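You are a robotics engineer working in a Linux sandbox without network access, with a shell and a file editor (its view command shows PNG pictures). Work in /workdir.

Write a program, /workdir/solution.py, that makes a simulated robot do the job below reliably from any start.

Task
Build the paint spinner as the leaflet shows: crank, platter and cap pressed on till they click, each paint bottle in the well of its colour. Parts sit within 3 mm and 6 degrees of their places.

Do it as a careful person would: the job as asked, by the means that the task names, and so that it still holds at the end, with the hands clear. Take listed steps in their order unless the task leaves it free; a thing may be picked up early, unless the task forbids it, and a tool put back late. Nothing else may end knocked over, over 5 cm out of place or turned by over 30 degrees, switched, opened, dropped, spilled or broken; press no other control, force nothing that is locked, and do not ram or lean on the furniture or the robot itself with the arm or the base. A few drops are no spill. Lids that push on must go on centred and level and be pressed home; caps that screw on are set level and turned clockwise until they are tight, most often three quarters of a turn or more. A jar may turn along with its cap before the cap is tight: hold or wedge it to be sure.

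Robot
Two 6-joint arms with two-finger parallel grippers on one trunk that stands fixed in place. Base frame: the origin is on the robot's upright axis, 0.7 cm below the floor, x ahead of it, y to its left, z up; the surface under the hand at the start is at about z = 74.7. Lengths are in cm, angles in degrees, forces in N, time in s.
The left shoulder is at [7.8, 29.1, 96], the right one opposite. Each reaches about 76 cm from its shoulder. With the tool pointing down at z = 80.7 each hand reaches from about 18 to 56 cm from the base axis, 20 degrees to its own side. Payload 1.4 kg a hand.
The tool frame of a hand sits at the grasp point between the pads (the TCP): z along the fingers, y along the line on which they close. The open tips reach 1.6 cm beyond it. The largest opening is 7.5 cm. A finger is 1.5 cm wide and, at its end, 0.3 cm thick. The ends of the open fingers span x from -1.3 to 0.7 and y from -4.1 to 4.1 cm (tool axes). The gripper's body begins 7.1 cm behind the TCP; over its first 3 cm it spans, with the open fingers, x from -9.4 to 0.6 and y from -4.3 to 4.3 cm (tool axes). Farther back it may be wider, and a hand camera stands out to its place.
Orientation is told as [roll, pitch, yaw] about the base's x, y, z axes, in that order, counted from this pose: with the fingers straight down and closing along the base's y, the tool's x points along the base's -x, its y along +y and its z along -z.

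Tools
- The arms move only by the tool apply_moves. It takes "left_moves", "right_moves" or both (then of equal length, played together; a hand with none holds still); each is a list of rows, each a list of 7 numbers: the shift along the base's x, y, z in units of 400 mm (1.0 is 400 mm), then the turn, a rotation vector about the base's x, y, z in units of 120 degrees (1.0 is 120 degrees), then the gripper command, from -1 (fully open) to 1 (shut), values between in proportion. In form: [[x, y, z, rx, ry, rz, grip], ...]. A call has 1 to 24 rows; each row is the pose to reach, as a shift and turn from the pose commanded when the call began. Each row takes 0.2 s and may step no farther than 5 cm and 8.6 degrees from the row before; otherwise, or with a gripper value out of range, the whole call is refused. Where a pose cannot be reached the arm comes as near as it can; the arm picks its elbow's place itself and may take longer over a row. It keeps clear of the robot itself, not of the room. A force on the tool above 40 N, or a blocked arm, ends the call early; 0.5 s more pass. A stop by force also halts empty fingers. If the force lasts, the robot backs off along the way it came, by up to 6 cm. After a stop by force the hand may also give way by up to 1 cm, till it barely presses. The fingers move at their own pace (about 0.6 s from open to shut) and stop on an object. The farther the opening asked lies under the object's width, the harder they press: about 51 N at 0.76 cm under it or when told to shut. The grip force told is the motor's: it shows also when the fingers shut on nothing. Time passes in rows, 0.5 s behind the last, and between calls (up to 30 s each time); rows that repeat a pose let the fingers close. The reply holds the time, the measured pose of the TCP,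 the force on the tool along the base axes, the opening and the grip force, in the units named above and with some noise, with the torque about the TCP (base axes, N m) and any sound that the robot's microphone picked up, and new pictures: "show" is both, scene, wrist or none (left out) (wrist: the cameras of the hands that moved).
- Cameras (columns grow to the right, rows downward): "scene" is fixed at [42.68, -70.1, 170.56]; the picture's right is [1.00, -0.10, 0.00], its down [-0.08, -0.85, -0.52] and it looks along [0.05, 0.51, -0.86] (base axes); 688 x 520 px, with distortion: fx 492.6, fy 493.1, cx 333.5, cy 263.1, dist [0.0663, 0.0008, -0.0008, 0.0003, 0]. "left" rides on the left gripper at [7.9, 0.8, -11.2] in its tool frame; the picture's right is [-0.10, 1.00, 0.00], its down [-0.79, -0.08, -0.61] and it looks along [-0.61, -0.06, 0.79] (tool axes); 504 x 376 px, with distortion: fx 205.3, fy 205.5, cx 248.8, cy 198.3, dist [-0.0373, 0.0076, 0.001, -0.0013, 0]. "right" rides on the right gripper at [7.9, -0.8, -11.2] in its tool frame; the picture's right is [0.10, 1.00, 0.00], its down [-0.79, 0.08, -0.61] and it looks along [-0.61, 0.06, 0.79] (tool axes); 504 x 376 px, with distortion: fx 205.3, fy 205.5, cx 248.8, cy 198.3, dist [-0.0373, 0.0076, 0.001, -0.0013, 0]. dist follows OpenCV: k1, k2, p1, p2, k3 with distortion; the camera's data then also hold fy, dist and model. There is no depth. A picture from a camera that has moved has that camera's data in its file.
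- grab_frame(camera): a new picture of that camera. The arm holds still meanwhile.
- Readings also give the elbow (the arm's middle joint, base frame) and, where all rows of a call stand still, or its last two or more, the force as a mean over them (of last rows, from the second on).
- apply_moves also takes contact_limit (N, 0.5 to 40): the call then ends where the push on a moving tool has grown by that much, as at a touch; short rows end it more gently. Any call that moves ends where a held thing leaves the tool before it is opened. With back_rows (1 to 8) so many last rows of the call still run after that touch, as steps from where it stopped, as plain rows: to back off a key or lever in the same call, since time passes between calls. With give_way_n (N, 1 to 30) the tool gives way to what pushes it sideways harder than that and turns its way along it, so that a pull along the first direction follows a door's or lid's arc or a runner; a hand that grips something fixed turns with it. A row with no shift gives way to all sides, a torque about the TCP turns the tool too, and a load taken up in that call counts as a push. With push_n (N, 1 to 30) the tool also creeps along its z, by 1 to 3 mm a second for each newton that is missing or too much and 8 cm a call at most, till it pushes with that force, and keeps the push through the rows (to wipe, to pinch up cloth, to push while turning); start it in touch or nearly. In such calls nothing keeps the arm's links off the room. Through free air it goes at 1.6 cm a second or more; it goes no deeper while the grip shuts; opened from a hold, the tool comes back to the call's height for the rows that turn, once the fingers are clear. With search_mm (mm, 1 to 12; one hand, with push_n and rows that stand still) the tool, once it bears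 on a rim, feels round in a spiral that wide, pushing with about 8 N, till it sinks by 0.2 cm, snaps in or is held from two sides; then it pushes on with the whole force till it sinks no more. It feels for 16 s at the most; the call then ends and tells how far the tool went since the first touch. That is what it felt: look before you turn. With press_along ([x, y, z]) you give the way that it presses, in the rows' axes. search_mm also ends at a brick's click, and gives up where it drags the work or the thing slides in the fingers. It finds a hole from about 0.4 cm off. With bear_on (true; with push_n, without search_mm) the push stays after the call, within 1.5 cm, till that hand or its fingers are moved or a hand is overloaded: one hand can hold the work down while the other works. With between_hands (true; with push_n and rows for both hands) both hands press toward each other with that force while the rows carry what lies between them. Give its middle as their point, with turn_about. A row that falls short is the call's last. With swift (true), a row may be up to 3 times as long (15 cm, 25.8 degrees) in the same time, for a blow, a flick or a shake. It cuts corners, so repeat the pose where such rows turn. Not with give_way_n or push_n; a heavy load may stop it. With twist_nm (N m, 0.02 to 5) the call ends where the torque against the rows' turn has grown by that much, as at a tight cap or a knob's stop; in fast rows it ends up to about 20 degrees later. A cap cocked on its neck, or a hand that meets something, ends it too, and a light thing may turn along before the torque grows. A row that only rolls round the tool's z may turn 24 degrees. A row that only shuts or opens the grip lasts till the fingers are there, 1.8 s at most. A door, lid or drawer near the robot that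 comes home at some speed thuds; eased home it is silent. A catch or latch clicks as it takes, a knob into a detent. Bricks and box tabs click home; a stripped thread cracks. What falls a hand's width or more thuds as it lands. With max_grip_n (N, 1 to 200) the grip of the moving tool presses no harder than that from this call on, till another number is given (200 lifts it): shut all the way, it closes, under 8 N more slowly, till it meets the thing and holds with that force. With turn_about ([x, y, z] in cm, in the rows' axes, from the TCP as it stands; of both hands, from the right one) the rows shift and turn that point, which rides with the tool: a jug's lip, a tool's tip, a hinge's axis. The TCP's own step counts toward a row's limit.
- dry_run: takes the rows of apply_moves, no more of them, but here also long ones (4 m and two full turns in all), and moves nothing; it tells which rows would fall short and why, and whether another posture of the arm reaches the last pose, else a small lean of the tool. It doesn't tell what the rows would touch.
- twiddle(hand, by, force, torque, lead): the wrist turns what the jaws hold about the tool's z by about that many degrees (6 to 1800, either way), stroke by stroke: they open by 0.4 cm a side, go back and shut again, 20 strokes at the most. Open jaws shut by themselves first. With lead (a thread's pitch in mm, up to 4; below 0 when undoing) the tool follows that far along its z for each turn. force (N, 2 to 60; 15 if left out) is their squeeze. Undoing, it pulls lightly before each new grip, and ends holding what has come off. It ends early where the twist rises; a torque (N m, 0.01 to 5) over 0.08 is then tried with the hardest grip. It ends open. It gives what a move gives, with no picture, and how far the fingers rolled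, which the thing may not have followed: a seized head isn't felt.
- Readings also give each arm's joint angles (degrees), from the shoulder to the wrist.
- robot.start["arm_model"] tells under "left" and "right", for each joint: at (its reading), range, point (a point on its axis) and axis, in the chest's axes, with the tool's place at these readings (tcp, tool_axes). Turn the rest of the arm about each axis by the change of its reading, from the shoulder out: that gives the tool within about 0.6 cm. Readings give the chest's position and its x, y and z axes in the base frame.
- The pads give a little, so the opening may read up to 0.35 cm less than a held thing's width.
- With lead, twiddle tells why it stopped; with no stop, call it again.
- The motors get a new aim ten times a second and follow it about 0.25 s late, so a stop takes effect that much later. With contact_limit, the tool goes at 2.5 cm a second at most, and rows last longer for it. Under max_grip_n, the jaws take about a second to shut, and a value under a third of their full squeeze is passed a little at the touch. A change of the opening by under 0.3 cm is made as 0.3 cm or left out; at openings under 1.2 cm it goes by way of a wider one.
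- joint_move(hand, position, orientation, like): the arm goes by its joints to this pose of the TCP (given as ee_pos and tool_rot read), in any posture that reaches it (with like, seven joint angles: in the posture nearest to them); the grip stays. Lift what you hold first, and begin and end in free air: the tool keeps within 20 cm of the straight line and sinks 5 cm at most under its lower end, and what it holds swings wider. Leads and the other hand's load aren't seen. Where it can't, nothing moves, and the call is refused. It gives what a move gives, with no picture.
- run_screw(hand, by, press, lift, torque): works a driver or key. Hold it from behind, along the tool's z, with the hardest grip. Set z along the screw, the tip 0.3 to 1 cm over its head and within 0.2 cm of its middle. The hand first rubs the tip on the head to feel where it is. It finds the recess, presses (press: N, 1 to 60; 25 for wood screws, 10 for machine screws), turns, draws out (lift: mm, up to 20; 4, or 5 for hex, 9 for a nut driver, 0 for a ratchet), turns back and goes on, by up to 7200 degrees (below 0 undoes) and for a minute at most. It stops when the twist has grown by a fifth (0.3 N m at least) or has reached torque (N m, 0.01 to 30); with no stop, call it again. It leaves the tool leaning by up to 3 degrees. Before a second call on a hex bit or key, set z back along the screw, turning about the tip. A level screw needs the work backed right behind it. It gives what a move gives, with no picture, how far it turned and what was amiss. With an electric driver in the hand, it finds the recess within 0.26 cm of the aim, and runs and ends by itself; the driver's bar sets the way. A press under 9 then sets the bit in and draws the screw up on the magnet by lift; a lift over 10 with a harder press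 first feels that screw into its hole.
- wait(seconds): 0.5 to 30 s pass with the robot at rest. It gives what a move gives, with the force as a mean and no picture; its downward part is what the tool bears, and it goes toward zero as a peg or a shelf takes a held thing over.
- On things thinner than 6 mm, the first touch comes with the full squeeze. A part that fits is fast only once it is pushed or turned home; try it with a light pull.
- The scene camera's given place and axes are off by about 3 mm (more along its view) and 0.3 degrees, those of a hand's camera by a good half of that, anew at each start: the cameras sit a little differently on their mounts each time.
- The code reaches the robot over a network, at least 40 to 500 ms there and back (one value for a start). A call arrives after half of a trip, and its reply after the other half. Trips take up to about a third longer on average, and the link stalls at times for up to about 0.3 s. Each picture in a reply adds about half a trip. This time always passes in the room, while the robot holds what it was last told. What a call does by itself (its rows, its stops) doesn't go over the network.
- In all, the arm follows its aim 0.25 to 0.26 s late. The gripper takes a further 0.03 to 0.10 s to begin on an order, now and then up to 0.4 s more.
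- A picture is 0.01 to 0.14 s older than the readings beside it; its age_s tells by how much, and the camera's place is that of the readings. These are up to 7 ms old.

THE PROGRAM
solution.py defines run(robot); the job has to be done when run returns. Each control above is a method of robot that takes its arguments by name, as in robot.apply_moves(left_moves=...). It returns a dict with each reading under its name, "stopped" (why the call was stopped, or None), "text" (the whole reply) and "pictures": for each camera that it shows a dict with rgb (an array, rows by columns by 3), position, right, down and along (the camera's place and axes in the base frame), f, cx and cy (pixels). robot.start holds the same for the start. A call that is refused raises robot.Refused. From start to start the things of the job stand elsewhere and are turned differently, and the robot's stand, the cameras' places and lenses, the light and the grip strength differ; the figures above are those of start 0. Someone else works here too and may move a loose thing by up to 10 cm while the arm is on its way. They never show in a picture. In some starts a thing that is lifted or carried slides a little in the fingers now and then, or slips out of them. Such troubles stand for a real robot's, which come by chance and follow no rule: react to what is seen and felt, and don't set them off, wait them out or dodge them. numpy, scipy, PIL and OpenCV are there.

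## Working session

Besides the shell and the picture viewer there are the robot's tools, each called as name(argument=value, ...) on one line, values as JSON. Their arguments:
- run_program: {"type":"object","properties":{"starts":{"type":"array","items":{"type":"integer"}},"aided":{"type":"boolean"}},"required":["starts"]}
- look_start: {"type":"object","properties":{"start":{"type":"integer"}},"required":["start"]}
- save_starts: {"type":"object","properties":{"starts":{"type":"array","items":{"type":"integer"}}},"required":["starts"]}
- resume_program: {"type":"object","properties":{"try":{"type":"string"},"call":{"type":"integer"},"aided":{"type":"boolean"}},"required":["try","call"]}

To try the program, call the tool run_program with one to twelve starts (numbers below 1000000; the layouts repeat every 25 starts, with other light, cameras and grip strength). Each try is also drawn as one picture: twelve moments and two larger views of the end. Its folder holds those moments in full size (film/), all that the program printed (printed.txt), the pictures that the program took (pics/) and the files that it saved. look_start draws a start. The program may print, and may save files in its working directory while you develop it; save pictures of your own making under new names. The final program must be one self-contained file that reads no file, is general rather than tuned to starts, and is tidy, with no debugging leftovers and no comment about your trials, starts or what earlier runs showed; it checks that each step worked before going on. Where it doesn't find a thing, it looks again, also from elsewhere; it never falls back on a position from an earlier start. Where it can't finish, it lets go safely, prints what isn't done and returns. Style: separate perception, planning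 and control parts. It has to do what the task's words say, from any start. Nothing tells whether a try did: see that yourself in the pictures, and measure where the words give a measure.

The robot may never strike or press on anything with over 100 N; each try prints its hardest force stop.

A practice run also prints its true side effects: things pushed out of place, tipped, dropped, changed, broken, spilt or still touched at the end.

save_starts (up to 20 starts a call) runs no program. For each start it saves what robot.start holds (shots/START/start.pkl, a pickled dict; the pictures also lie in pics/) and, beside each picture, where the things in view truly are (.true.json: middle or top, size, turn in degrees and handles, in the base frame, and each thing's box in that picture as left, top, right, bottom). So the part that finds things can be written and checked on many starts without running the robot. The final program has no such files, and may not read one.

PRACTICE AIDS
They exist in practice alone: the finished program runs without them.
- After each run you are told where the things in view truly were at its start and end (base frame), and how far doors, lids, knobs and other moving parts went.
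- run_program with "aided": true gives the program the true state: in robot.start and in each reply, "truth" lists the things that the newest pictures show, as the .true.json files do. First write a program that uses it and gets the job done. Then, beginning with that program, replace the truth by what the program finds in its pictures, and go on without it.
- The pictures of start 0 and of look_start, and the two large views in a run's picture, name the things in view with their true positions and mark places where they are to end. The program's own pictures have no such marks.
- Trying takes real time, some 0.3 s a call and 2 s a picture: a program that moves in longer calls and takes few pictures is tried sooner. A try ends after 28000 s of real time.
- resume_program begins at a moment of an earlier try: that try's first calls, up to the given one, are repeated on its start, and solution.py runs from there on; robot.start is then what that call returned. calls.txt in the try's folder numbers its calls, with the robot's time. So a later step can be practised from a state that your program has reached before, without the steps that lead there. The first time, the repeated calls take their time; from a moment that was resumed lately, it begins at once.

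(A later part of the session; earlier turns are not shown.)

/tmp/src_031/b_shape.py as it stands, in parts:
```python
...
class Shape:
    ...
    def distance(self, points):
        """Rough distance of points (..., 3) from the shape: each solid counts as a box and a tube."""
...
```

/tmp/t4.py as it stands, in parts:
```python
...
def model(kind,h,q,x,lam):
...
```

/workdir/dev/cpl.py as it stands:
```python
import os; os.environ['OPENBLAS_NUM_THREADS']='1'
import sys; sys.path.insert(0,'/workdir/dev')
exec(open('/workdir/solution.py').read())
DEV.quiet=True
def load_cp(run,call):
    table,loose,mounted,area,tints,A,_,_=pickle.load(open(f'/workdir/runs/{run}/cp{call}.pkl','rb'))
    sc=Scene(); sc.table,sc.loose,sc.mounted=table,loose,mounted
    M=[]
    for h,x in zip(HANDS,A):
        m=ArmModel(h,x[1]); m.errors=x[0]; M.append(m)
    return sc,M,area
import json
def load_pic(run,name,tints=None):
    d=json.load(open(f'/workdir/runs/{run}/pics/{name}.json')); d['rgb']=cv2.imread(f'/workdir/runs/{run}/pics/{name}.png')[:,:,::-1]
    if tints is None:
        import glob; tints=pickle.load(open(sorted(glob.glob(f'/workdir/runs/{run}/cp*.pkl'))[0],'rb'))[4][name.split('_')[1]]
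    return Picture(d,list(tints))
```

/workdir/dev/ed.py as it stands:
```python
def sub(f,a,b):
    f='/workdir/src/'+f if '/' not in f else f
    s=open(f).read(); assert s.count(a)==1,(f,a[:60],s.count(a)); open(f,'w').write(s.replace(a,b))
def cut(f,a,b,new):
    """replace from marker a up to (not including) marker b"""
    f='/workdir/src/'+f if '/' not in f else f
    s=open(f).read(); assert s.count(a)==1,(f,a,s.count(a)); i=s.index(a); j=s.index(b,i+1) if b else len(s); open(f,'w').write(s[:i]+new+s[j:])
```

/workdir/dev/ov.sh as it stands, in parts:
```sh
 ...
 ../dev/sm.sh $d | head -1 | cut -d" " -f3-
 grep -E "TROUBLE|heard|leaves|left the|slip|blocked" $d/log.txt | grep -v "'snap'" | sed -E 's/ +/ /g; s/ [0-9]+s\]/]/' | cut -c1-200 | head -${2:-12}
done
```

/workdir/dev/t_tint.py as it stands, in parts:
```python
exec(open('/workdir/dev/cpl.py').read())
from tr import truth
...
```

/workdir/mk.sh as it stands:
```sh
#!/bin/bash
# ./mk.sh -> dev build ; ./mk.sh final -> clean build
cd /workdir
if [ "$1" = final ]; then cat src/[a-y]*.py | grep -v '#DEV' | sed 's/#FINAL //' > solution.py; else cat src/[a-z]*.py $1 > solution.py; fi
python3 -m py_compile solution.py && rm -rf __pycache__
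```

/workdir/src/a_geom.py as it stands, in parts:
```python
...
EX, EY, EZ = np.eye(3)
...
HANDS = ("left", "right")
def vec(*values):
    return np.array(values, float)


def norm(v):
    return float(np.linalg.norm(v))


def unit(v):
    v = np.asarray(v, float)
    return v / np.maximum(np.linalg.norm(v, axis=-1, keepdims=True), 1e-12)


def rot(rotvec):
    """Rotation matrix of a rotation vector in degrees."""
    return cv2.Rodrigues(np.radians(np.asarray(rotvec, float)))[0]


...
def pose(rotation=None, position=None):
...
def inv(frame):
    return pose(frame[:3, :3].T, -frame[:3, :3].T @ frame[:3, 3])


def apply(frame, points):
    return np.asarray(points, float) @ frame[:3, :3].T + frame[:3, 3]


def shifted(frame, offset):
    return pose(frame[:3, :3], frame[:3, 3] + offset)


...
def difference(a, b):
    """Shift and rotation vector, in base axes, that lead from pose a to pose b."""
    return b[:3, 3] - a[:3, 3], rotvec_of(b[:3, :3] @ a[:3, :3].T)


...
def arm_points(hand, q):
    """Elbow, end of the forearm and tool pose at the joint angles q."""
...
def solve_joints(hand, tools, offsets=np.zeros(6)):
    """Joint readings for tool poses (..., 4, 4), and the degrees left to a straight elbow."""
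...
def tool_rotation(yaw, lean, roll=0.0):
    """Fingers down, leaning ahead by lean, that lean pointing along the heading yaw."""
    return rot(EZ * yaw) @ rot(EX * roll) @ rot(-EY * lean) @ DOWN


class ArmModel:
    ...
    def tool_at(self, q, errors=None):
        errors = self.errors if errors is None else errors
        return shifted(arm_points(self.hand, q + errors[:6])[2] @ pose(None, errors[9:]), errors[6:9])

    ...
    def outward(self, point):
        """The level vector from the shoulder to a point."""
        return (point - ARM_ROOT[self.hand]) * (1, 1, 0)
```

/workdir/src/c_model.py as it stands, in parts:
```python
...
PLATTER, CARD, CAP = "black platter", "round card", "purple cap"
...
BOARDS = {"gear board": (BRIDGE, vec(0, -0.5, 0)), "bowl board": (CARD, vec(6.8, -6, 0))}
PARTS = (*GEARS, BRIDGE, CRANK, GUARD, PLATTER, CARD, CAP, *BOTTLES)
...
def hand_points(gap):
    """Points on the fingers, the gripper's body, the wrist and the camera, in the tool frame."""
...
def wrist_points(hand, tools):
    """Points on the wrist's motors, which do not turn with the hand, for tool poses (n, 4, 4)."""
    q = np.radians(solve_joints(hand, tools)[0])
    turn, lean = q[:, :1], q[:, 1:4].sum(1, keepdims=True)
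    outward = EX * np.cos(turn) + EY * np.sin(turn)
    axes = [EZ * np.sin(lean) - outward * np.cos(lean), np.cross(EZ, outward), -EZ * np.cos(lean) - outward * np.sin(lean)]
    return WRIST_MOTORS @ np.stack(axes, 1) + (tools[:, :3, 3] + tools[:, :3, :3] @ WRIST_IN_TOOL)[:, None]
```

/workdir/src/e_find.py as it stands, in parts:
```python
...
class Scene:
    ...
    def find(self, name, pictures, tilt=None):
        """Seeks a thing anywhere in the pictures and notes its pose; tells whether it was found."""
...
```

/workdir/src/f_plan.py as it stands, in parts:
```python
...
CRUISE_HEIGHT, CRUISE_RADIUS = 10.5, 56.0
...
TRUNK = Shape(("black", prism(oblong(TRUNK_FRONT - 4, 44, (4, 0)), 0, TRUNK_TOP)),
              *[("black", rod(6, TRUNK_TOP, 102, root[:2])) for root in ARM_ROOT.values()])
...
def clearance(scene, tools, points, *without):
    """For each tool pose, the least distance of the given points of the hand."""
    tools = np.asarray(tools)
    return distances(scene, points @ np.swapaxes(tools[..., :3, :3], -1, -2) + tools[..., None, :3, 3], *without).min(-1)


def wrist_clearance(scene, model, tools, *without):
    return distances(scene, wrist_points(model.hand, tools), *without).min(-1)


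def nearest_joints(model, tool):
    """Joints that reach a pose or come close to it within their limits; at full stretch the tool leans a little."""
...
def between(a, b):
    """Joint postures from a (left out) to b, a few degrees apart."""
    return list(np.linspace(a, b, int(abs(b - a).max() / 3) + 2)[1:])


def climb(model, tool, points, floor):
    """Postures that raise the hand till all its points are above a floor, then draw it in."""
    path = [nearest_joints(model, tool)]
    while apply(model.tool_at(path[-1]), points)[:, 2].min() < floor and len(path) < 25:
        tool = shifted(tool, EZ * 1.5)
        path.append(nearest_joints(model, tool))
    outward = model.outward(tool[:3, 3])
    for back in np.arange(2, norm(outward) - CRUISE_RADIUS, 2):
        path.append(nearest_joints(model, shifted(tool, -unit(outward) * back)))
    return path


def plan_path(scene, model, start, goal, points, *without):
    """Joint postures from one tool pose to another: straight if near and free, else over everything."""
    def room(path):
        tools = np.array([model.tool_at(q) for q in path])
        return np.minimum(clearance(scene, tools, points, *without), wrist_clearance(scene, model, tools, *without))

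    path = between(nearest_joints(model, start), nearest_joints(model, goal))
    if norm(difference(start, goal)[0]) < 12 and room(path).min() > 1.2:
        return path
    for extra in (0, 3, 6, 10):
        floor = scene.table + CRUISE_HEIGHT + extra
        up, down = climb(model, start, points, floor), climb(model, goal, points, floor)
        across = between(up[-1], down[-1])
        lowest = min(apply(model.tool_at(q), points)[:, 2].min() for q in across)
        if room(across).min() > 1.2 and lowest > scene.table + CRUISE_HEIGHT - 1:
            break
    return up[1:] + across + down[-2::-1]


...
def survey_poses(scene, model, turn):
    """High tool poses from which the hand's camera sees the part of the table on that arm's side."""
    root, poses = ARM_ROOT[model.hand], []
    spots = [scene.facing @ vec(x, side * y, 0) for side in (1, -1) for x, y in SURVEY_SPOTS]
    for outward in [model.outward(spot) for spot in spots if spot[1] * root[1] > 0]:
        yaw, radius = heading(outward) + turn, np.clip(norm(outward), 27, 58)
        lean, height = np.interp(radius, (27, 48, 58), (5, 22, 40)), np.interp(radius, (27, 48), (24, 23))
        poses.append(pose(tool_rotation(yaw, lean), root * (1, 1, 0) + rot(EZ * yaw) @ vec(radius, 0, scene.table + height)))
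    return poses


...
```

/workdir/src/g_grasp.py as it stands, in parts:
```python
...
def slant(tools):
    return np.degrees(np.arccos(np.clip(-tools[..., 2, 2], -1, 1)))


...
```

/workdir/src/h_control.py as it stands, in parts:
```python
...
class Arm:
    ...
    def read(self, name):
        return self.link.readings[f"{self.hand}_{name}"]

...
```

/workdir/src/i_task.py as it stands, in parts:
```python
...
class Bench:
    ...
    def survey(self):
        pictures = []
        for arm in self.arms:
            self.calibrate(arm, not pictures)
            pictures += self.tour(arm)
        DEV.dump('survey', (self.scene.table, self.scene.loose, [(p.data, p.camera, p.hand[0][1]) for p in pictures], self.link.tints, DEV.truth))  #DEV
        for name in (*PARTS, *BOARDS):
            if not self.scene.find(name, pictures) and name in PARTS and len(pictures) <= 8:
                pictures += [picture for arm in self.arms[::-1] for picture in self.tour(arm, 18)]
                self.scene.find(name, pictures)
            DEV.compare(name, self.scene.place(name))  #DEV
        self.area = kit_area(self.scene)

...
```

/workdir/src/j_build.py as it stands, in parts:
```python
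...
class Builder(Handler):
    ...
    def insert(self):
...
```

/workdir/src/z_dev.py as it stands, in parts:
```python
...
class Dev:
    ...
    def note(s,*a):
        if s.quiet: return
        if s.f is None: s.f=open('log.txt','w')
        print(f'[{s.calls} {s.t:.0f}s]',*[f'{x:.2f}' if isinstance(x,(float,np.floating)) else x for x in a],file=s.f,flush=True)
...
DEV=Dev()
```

View /workdir/view/v.png

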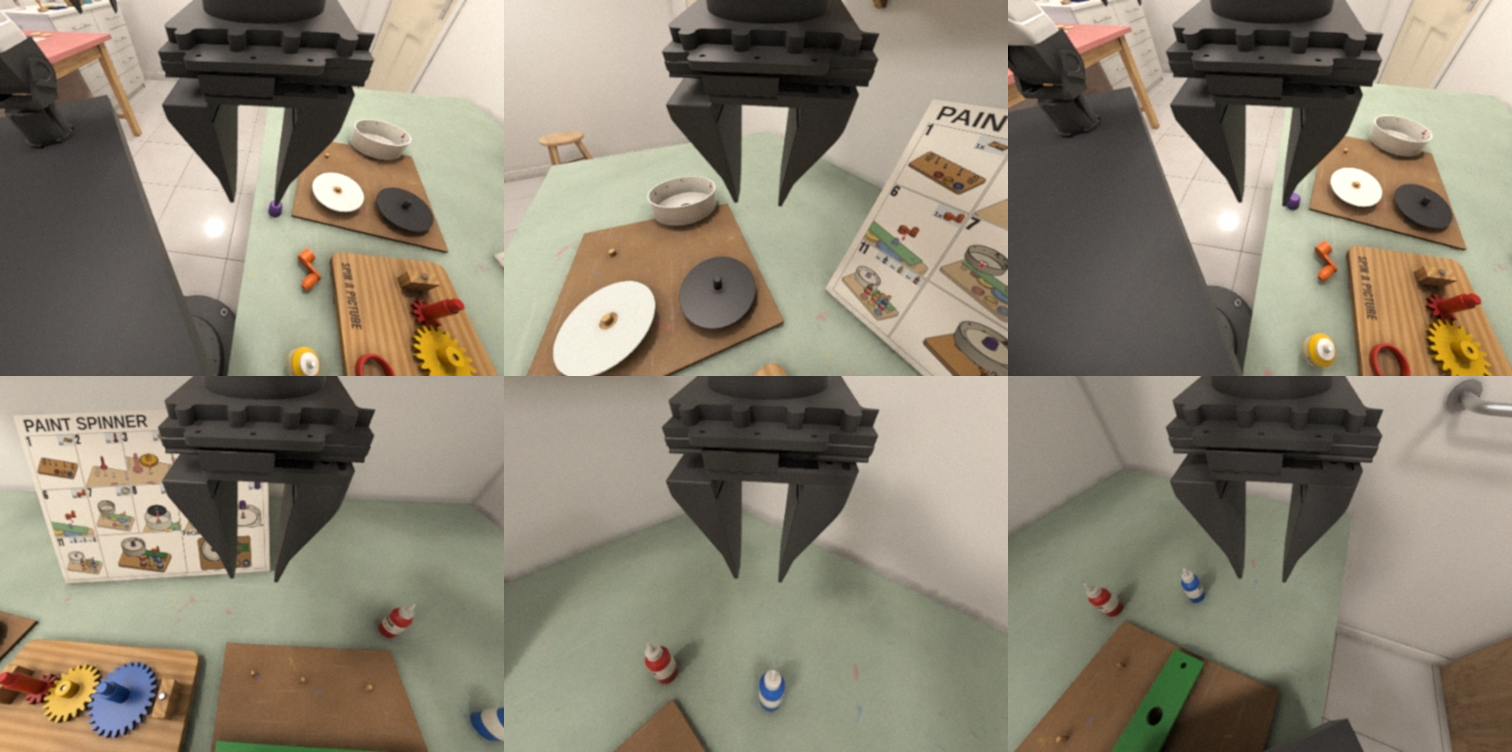

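```bash
cd /workdir && cat > /tmp/e5.py <<'EOF'
import sys; sys.path.insert(0,'/workdir/dev')
from ed import *
cut('f_plan.py','''        lean, height = np.interp(radius''','''    return poses''','''        spot = root * (1, 1, 0) + rot(EZ * yaw) @ vec(radius, 0, scene.table + 23.5)
        poses += [pose(tool_rotation(yaw, lean), spot) for lean in ((5, -15) if radius < 32 else (radius - 26,))]
''')
sub('f_plan.py','''    """Postures that raise the hand till all its points are above a floor, then draw it in."""
    path = [nearest_joints(model, tool)]
''','''    """Postures that bring the hand clear of the trunk, raise all its points above a floor, then draw it in."""
    path = [nearest_joints(model, tool)]
    while TRUNK.distance(apply(tool, points)).min() < 0.8 and len(path) < 7:
        tool = shifted(tool, unit(model.outward(tool[:3, 3])) * 1.2)
        path.append(nearest_joints(model, tool))
''')
sub('i_task.py','''        for name in (*PARTS, *BOARDS):
            if not self.scene.find(name, pictures) and name in PARTS and len(pictures) <= 8:''','''        first_tour = len(pictures)
        for name in (*PARTS, *BOARDS):
            if not self.scene.find(name, pictures) and name in PARTS and len(pictures) == first_tour:''')
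EOF
python3 /tmp/e5.py && ./mk.sh; sed -n '315,321p' runs/044_start103/calls.txt | cut -c1-200; ls runs/044_start103 runs/044_start103/film | grep -v fit | tr '\n' ' '; ls runs/044_start103/pics | grep -E "^3[012].*png" | tr '\n' ' '
```

```text
315 622.5 s apply_moves
316 622.9 s grab_frame
317 629.1 s apply_moves
318 632.2 s apply_moves
319 637.4 s apply_moves
320 637.8 s grab_frame
321 639.3 s apply_moves
runs/044_start103: calls.txt cp100.pkl cp131.pkl cp154.pkl cp252.pkl cp277.pkl cp305.pkl cp356.pkl cp386.pkl cp411.pkl cp436.pkl cp46.pkl cp461.pkl cp462.pkl cp463.pkl cp464.pkl cp465.pkl cp73.pkl film film.png log.txt pics printed.txt solution.py survey.pkl  runs/044_start103/film: 00_0s.png 01_40s.png 02_66s.png 03_112s.png 04_166s.png 05_211s.png 06_293s.png 07_385s.png 08_541s.png 09_748s.png 10_830s.png 11_927s.png 304_left.png 306_left.png 308_left.png 316_left.png 319_left.png 322_left.png 
```

run_program(starts=[141,241])

```text
start 141: the program ran to its end; ended at 854 s after 515 calls; force stops 0; side effects: none; picture: runs/056_start141/film.png
truly, at the start (base frame, cm): spinner base middle [36.4, -25.6, 76.4], turned -130.0 degrees; yellow gear middle [25.9, -56.2, 75.4], turned 172.0 degrees; blue gear middle [32.8, -66.4, 76.2], turned -31.0 degrees; gear bridge middle [14.1, -46.7, 76.2], turned -130.0 degrees; splash guard middle [72.0, 5.2, 76.3], turned -124.0 degrees; round card middle [48.4, -1.2, 76.4], turned -139.0 degrees; red paint bottle middle [19.0, -69.1, 77.5], turned 137.0 degrees; yellow paint bottle middle [24.7, -17.0, 77.5], turned -51.0 degrees; blue paint bottle middle [4.3, -67.1, 77.5], turned -92.0 degrees; orange crank middle [33.3, -8.9, 74.3], turned -85.0 degrees; black platter middle [57.0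, -11.0, 75.9], turned -139.0 degrees; purple cap middle [36.2, 3.0, 74.7], turned 171.0 degrees; gear board middle [14.5, -47.0, 74.5], turned -130.0 degrees; bowl board middle [57.5, -1.2, 75.3], turned -139.0 degrees
truly, at the end (base frame, cm): spinner base middle [36.4, -25.6, 76.4], turned -130.0 degrees; red gear middle [42.1, -22.5, 78.7], turned 148.0 degrees; yellow gear middle [39.2, -26.0, 76.8], turned 36.0 degrees; blue gear middle [34.8, -31.4, 78.3], turned -173.0 degrees; gear bridge middle [37.8, -27.8, 79.2], turned -130.0 degrees; splash guard middle [42.1, -22.5, 81.2], turned 165.0 degrees; round card middle [42.1, -22.6, 82.6], turned -137.0 degrees; red paint bottle middle [31.0, -22.4, 79.5], turned 25.0 degrees; yellow paint bottle middle [27.7, -26.2, 79.5], turned -71.0 degrees; blue paint bottle middle [24.5, -30.1, 79.5], turned 30.0 degrees; orange crank middle [33.9, -32.3, 82.1], turned -132.0 degrees; black platter middle [42.1, -22.5, 82.6], turned -140.0 degrees; purple cap middle [42.1, -22.5, 84.0], turned 119.0 degrees; gear board middle [14.5, -47.0, 74.5], turned -130.0 degrees
The paint spinner is built.

start 241: the program ran to its end; ended at 804 s after 494 calls; force stops 0; side effects: none; picture: runs/056_start241/film.png
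truly, at the start (base frame, cm): spinner base middle [36.4, -25.6, 76.0], turned -130.0 degrees; yellow gear middle [25.9, -56.2, 75.0], turned 172.0 degrees; blue gear middle [32.8, -66.4, 75.9], turned -31.0 degrees; gear bridge middle [14.1, -46.7, 75.9], turned -130.0 degrees; splash guard middle [72.0, 5.2, 75.9], turned -124.0 degrees; round card middle [48.4, -1.2, 76.1], turned -139.0 degrees; red paint bottle middle [19.0, -69.1, 77.2], turned 137.0 degrees; yellow paint bottle middle [24.7, -17.0, 77.2], turned -51.0 degrees; blue paint bottle middle [4.3, -67.1, 77.2], turned -92.0 degrees; orange crank middle [33.3, -8.9, 74.0], turned -85.0 degrees; black platter middle [57.0, -11.0, 75.6], turned -139.0 degrees; purple cap middle [36.2, 3.0, 74.3], turned 171.0 degrees; gear board middle [14.5, -47.0, 74.1], turned -130.0 degrees
truly, at the end (base frame, cm): spinner base middle [36.4, -25.6, 76.0], turned -130.0 degrees; red gear middle [42.1, -22.6, 78.4], turned 168.0 degrees; yellow gear middle [39.2, -26.0, 76.4], turned 115.0 degrees; blue gear middle [34.8, -31.3, 78.0], turned 71.0 degrees; gear bridge middle [37.8, -27.8, 78.9], turned -130.0 degrees; splash guard middle [42.2, -22.5, 80.9], turned -143.0 degrees; round card middle [42.1, -22.6, 82.2], turned -117.0 degrees; red paint bottle middle [30.9, -22.4, 79.2], turned -151.0 degrees; yellow paint bottle middle [27.8, -26.2, 79.2], turned -65.0 degrees; blue paint bottle middle [24.5, -30.0, 79.2], turned 29.0 degrees; orange crank middle [33.9, -32.3, 81.8], turned -131.0 degrees; black platter middle [42.1, -22.6, 82.3], turned -142.0 degrees; purple cap middle [42.1, -22.6, 83.7], turned 133.0 degrees; gear board middle [14.5, -47.0, 74.1], turned -130.0 degrees
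The paint spinner is built.
```

```bash
cd /workdir && cat >> dev/cpl.py <<'EOF'
def tool_of(run,name,M):
    hand=name.split('_')[1]; m=M[HANDS.index(hand)]; s=1 if hand=='left' else -1
    mount=pose(Rotation.from_matrix(np.array([[-.1*s,1,0],[-.79,-.08*s,-.61],[-.61,-.06*s,.79]]).T).as_matrix(),[7.9,.8*s,-11.2])
    q=solve_joints(hand,load_pic(run,name).told@inv(mount))[0]; return m.tool_at(q),q
EOF
cat > /tmp/c.py <<'EOF'
exec(open('/workdir/dev/cpl.py').read())
sc,M,area=load_cp('044_start103',305); m=M[0]
a,qa=tool_of('044_start103','316_left',M); b,qb=tool_of('044_start103','319_left',M); print(qa,qb,m.errors,sc.table)
path=plan_path(sc,m,a,b,hand_points(0),CARD)
for q in path[::3]:
    t=m.tool_at(q); e,f,r=arm_points('left',q); w=wrist_points('left',t[None])[0]
    print(q.round(),'tcp',r[:3,3].round(),'fore',f.round(),'wr',wrist_clearance(sc,m,t[None],CARD).round(1),'hand',clearance(sc,[t],hand_points(0),CARD).round(1),'minz %.1f minx %.1f'%(w[:,2].min(),apply(t,hand_points(0))[:,0].min()))
EOF
python3 /tmp/c.py
```

```text
[-9.95 30.93 97.75 30.07 -3.3   0.44] [-9.87 27.68 91.65 39.47 -3.4   0.42] [ 0.   -0.23  0.77  2.21  0.73 -2.54  0.92 -0.9   0.47  0.02 -0.04  0.13] 74.68724131105168
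[-10.  30.  96.  33.  -3.   0.] tcp [48. 22. 86.] fore [ 44.  23. 110.] wr [2.] hand [-0.3] minz 101.2 minx 33.9
[-10.  28.  92.  39.  -3.   0.] tcp [48. 22. 89.] fore [ 44.  23. 113.] wr [2.] hand [2.] minz 104.2 minx 34.0
```

```bash
cd /workdir && cat > /tmp/c.py <<'EOF'
exec(open('/workdir/dev/cpl.py').read())
import glob
sc,M,area=load_cp('044_start103',305); m=M[0]
L=[(n,*tool_of('044_start103',n,M)) for n in sorted(os.path.basename(f)[:-4] for f in glob.glob('/workdir/runs/044_start103/pics/3*_left.png'))]
L=[x for x in L if slant(x[1])>60]; print([x[0] for x in L])
a,b=L[1][1],L[2][1]
path=plan_path(sc,m,a,b,hand_points(0),CARD)
for q in path[::3]:
    t=m.tool_at(q); e,f,r=arm_points('left',q); w=wrist_points('left',t[None])[0]
    print(q.round(),'tcp',r[:3,3].round(),'fore',f.round(),'wr',wrist_clearance(sc,m,t[None],CARD).round(1),'hand',clearance(sc,[t],hand_points(0),CARD).round(1),'minz %.1f minx %.1f'%(w[:,2].min(),apply(t,hand_points(0))[:,0].min()))
EOF
python3 /tmp/c.py
```

```text
['353_left', '360_left', '365_left', '367_left', '371_left']
[ -46.   44.  126.   72.   45. -108.] tcp [28. 28. 83.] fore [27.  8. 92.] wr [2.] hand [1.1] minz 79.2 minx 18.6
[ -46.   34.  127.   81.   45. -108.] tcp [28. 28. 88.] fore [27.  8. 97.] wr [2.] hand [1.6] minz 83.7 minx 18.6
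[ -46.   26.  126.   87.   45. -108.] tcp [29. 28. 92.] fore [ 27.   8. 101.] wr [2.] hand [2.] minz 87.9 minx 19.0
[ -46.   19.  123.   87.   45. -108.] tcp [30. 26. 94.] fore [ 27.   8. 106.] wr [2.] hand [2.] minz 91.8 minx 19.1
[ -46.   13.  118.   87.   45. -108.] tcp [32. 25. 97.] fore [ 27.   8. 110.] wr [2.] hand [2.] minz 96.2 minx 19.3
[ -45.   11.  117.   83.   42. -102.] tcp [32. 25. 97.] fore [ 28.   9. 111.] wr [2.] hand [2.] minz 97.6 minx 20.5
[-42.  11. 118.  77.  38. -93.] tcp [32. 25. 95.] fore [ 28.  10. 111.] wr [2.] hand [2.] minz 97.5 minx 20.7
[-39.  11. 119.  71.  33. -84.] tcp [31. 26. 93.] fore [ 29.  11. 111.] wr [2.] hand [2.] minz 97.5 minx 21.4
[-37.  10. 121.  65.  28. -75.] tcp [31. 26. 92.] fore [ 29.  12. 111.] wr [2.] hand [2.] minz 97.6 minx 22.5
[-34.  10. 122.  59.  24. -66.] tcp [31. 25. 90.] fore [ 30.  14. 110.] wr [2.] hand [2.] minz 97.9 minx 24.1
[-32.   9. 123.  53.  19. -57.] tcp [31. 25. 88.] fore [ 30.  15. 110.] wr [2.] hand [2.] minz 98.2 minx 26.0
[-29.   9. 124.  47.  14. -48.] tcp [31. 24. 87.] fore [ 31.  16. 110.] wr [2.] hand [2.] minz 98.7 minx 26.3
[-27.   9. 126.  41.  10. -40.] tcp [32. 23. 86.] fore [ 31.  18. 109.] wr [2.] hand [2.] minz 99.0 minx 24.7
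[-24.   8. 127.  35.   5. -31.] tcp [33. 22. 85.] fore [ 31.  19. 109.] wr [2.] hand [2.] minz 99.2 minx 23.3
[-21.   8. 128.  29.   0. -22.] tcp [34. 21. 84.] fore [ 31.  20. 109.] wr [2.] hand [2.] minz 99.5 minx 22.5
[-19.   7. 130.  23.  -4. -13.] tcp [35. 20. 84.] fore [ 31.  21. 108.] wr [2.] hand [2.] minz 99.9 minx 22.2
[-16.   7. 131.  16.  -9.  -4.] tcp [37. 19. 85.] fore [ 31.  23. 108.] wr [2.] hand [2.] minz 100.3 minx 22.4
[-14.   7. 132.  10. -14.   5.] tcp [38. 18. 85.] fore [ 31.  24. 108.] wr [2.] hand [1.3] minz 100.8 minx 22.9
[-11.   6. 133.   4. -18.  14.] tcp [39. 17. 86.] fore [ 31.  25. 107.] wr [2.] hand [0.] minz 101.4 minx 23.8
[ -8.   6. 135.  -2. -23.  23.] tcp [41. 17. 88.] fore [ 31.  26. 107.] wr [2.] hand [0.9] minz 102.0 minx 24.8
[ -6.   5. 136.  -8. -28.  32.] tcp [42. 17. 90.] fore [ 30.  28. 107.] wr [2.] hand [2.] minz 102.7 minx 25.8
[ -3.   5. 137. -14. -32.  40.] tcp [43. 17. 92.] fore [ 30.  29. 107.] wr [2.] hand [2.] minz 103.2 minx 26.4
[ -1.   5. 139. -20. -37.  49.] tcp [43. 17. 94.] fore [ 30.  30. 106.] wr [2.] hand [2.] minz 103.0 minx 27.0
[  2.   4. 140. -26. -42.  58.] tcp [44. 17. 96.] fore [ 29.  31. 106.] wr [2.] hand [2.] minz 102.8 minx 27.3
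[  5.   4. 141. -32. -47.  67.] tcp [44. 18. 98.] fore [ 29.  32. 106.] wr [2.] hand [2.] minz 102.6 minx 27.2
[  7.   3. 142. -38. -51.  76.] tcp [ 43.  19. 100.] fore [ 28.  33. 105.] wr [2.] hand [2.] minz 102.3 minx 26.9
[  7.  13. 146. -51. -51.  76.] tcp [43. 19. 95.] fore [ 28.  33. 101.] wr [2.] hand [2.] minz 97.8 minx 26.9
[  7.  25. 147. -65. -51.  76.] tcp [43. 19. 91.] fore [28. 33. 96.] wr [2.] hand [2.] minz 93.3 minx 26.9
```

```bash
cd /workdir && cat > /tmp/e6.py <<'EOF'
import sys; sys.path.insert(0,'/workdir/dev')
from ed import *
cut('f_plan.py','''    path = between(nearest_joints(model, start)''','''    return up[1:]''','''    def dip(q, floor):
        return floor - apply(model.tool_at(q), points)[:, 2].min()

    def raised(q, floor):
        return nearest_joints(model, shifted(model.tool_at(q), EZ * dip(q, floor))) if dip(q, floor) > 0 else q

    path = between(nearest_joints(model, start), nearest_joints(model, goal))
    if norm(difference(start, goal)[0]) < 12 and room(path).min() > 1.2:
        return path
    for extra in (0, 3, 6, 10, 15):
        floor = scene.table + CRUISE_HEIGHT + extra
        up, down = climb(model, start, points, floor), climb(model, goal, points, floor)
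        across = [raised(q, floor) for q in between(up[-1], down[-1])]
        if room(across).min() > 1.2 and max(dip(q, floor - extra) for q in across) < 1:
            break
    else: DEV.note('PATH not clear', room(across).min(), max(dip(q, floor - extra) for q in across))  #DEV
''')
EOF
python3 /tmp/e6.py && ./mk.sh && python3 /tmp/c.py | cut -c1-110 | awk 'NR%2'; cat > dev/res.py <<'EOF'
# res.py PREFIX : program-side summary with times and odd events
import sys,glob,re
for d in sorted(glob.glob(f'/workdir/runs/{sys.argv[1]}_*'),key=lambda s:int(s.split('start')[1])):
    L=open(d+'/log.txt').read().splitlines()
    odd=[re.sub(' +',' ',l)[:150] for l in L if re.search('PATH not|passed its limit|blocked|MISSING',l)]
    print(d.split('/')[-1],'lost',sum(' lost ' in l for l in L),'plans',sum('] plan ' in l for l in L),*odd[:4],sep=' | ')
EOF
```

```text
['353_left', '360_left', '365_left', '367_left', '371_left']
[ -46.   34.  127.   81.   45. -108.] tcp [28. 28. 88.] fore [27.  8. 97.] wr [2.] hand [1.6] minz 83.7 minx 1
[-43.  25. 127.  82.  39. -96.] tcp [27. 29. 91.] fore [ 28.  10. 101.] wr [2.] hand [2.] minz 87.9 minx 18.0
[-38.  18. 126.  76.  30. -78.] tcp [26. 30. 90.] fore [ 29.  12. 105.] wr [2.] hand [2.] minz 90.9 minx 17.8
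[-33.  13. 126.  68.  21. -60.] tcp [25. 29. 89.] fore [ 30.  15. 107.] wr [2.] hand [2.] minz 93.5 minx 20.2
[-27.   7. 124.  64.  11. -42.] tcp [26. 27. 89.] fore [ 31.  17. 111.] wr [2.] hand [2.] minz 98.1 minx 22.3
[-22.   3. 122.  56.   2. -25.] tcp [28. 24. 89.] fore [ 31.  20. 113.] wr [2.] hand [2.] minz 102.2 minx 19.7
[-17.   0. 122.  45.  -8.  -7.] tcp [31. 21. 90.] fore [ 31.  22. 114.] wr [2.] hand [2.] minz 104.6 minx 19.2
[-12.  -0. 126.  29. -17.  11.] tcp [35. 18. 90.] fore [ 31.  25. 113.] wr [2.] hand [2.] minz 105.0 minx 20.9
[ -7.   2. 133.   8. -26.  29.] tcp [39. 17. 90.] fore [ 30.  27. 110.] wr [2.] hand [2.] minz 103.7 minx 23.6
[ -1.   8. 140. -19. -36.  46.] tcp [42. 17. 90.] fore [ 30.  29. 104.] wr [2.] hand [2.] minz 101.1 minx 25.8
[  4.  17. 145. -46. -45.  64.] tcp [44. 18. 91.] fore [ 29.  31. 100.] wr [2.] hand [2.] minz 96.5 minx 27.0
[  7.  30. 147. -69. -51.  76.] tcp [43. 19. 89.] fore [28. 33. 95.] wr [2.] hand [2.] minz 91.8 minx 26.9
```

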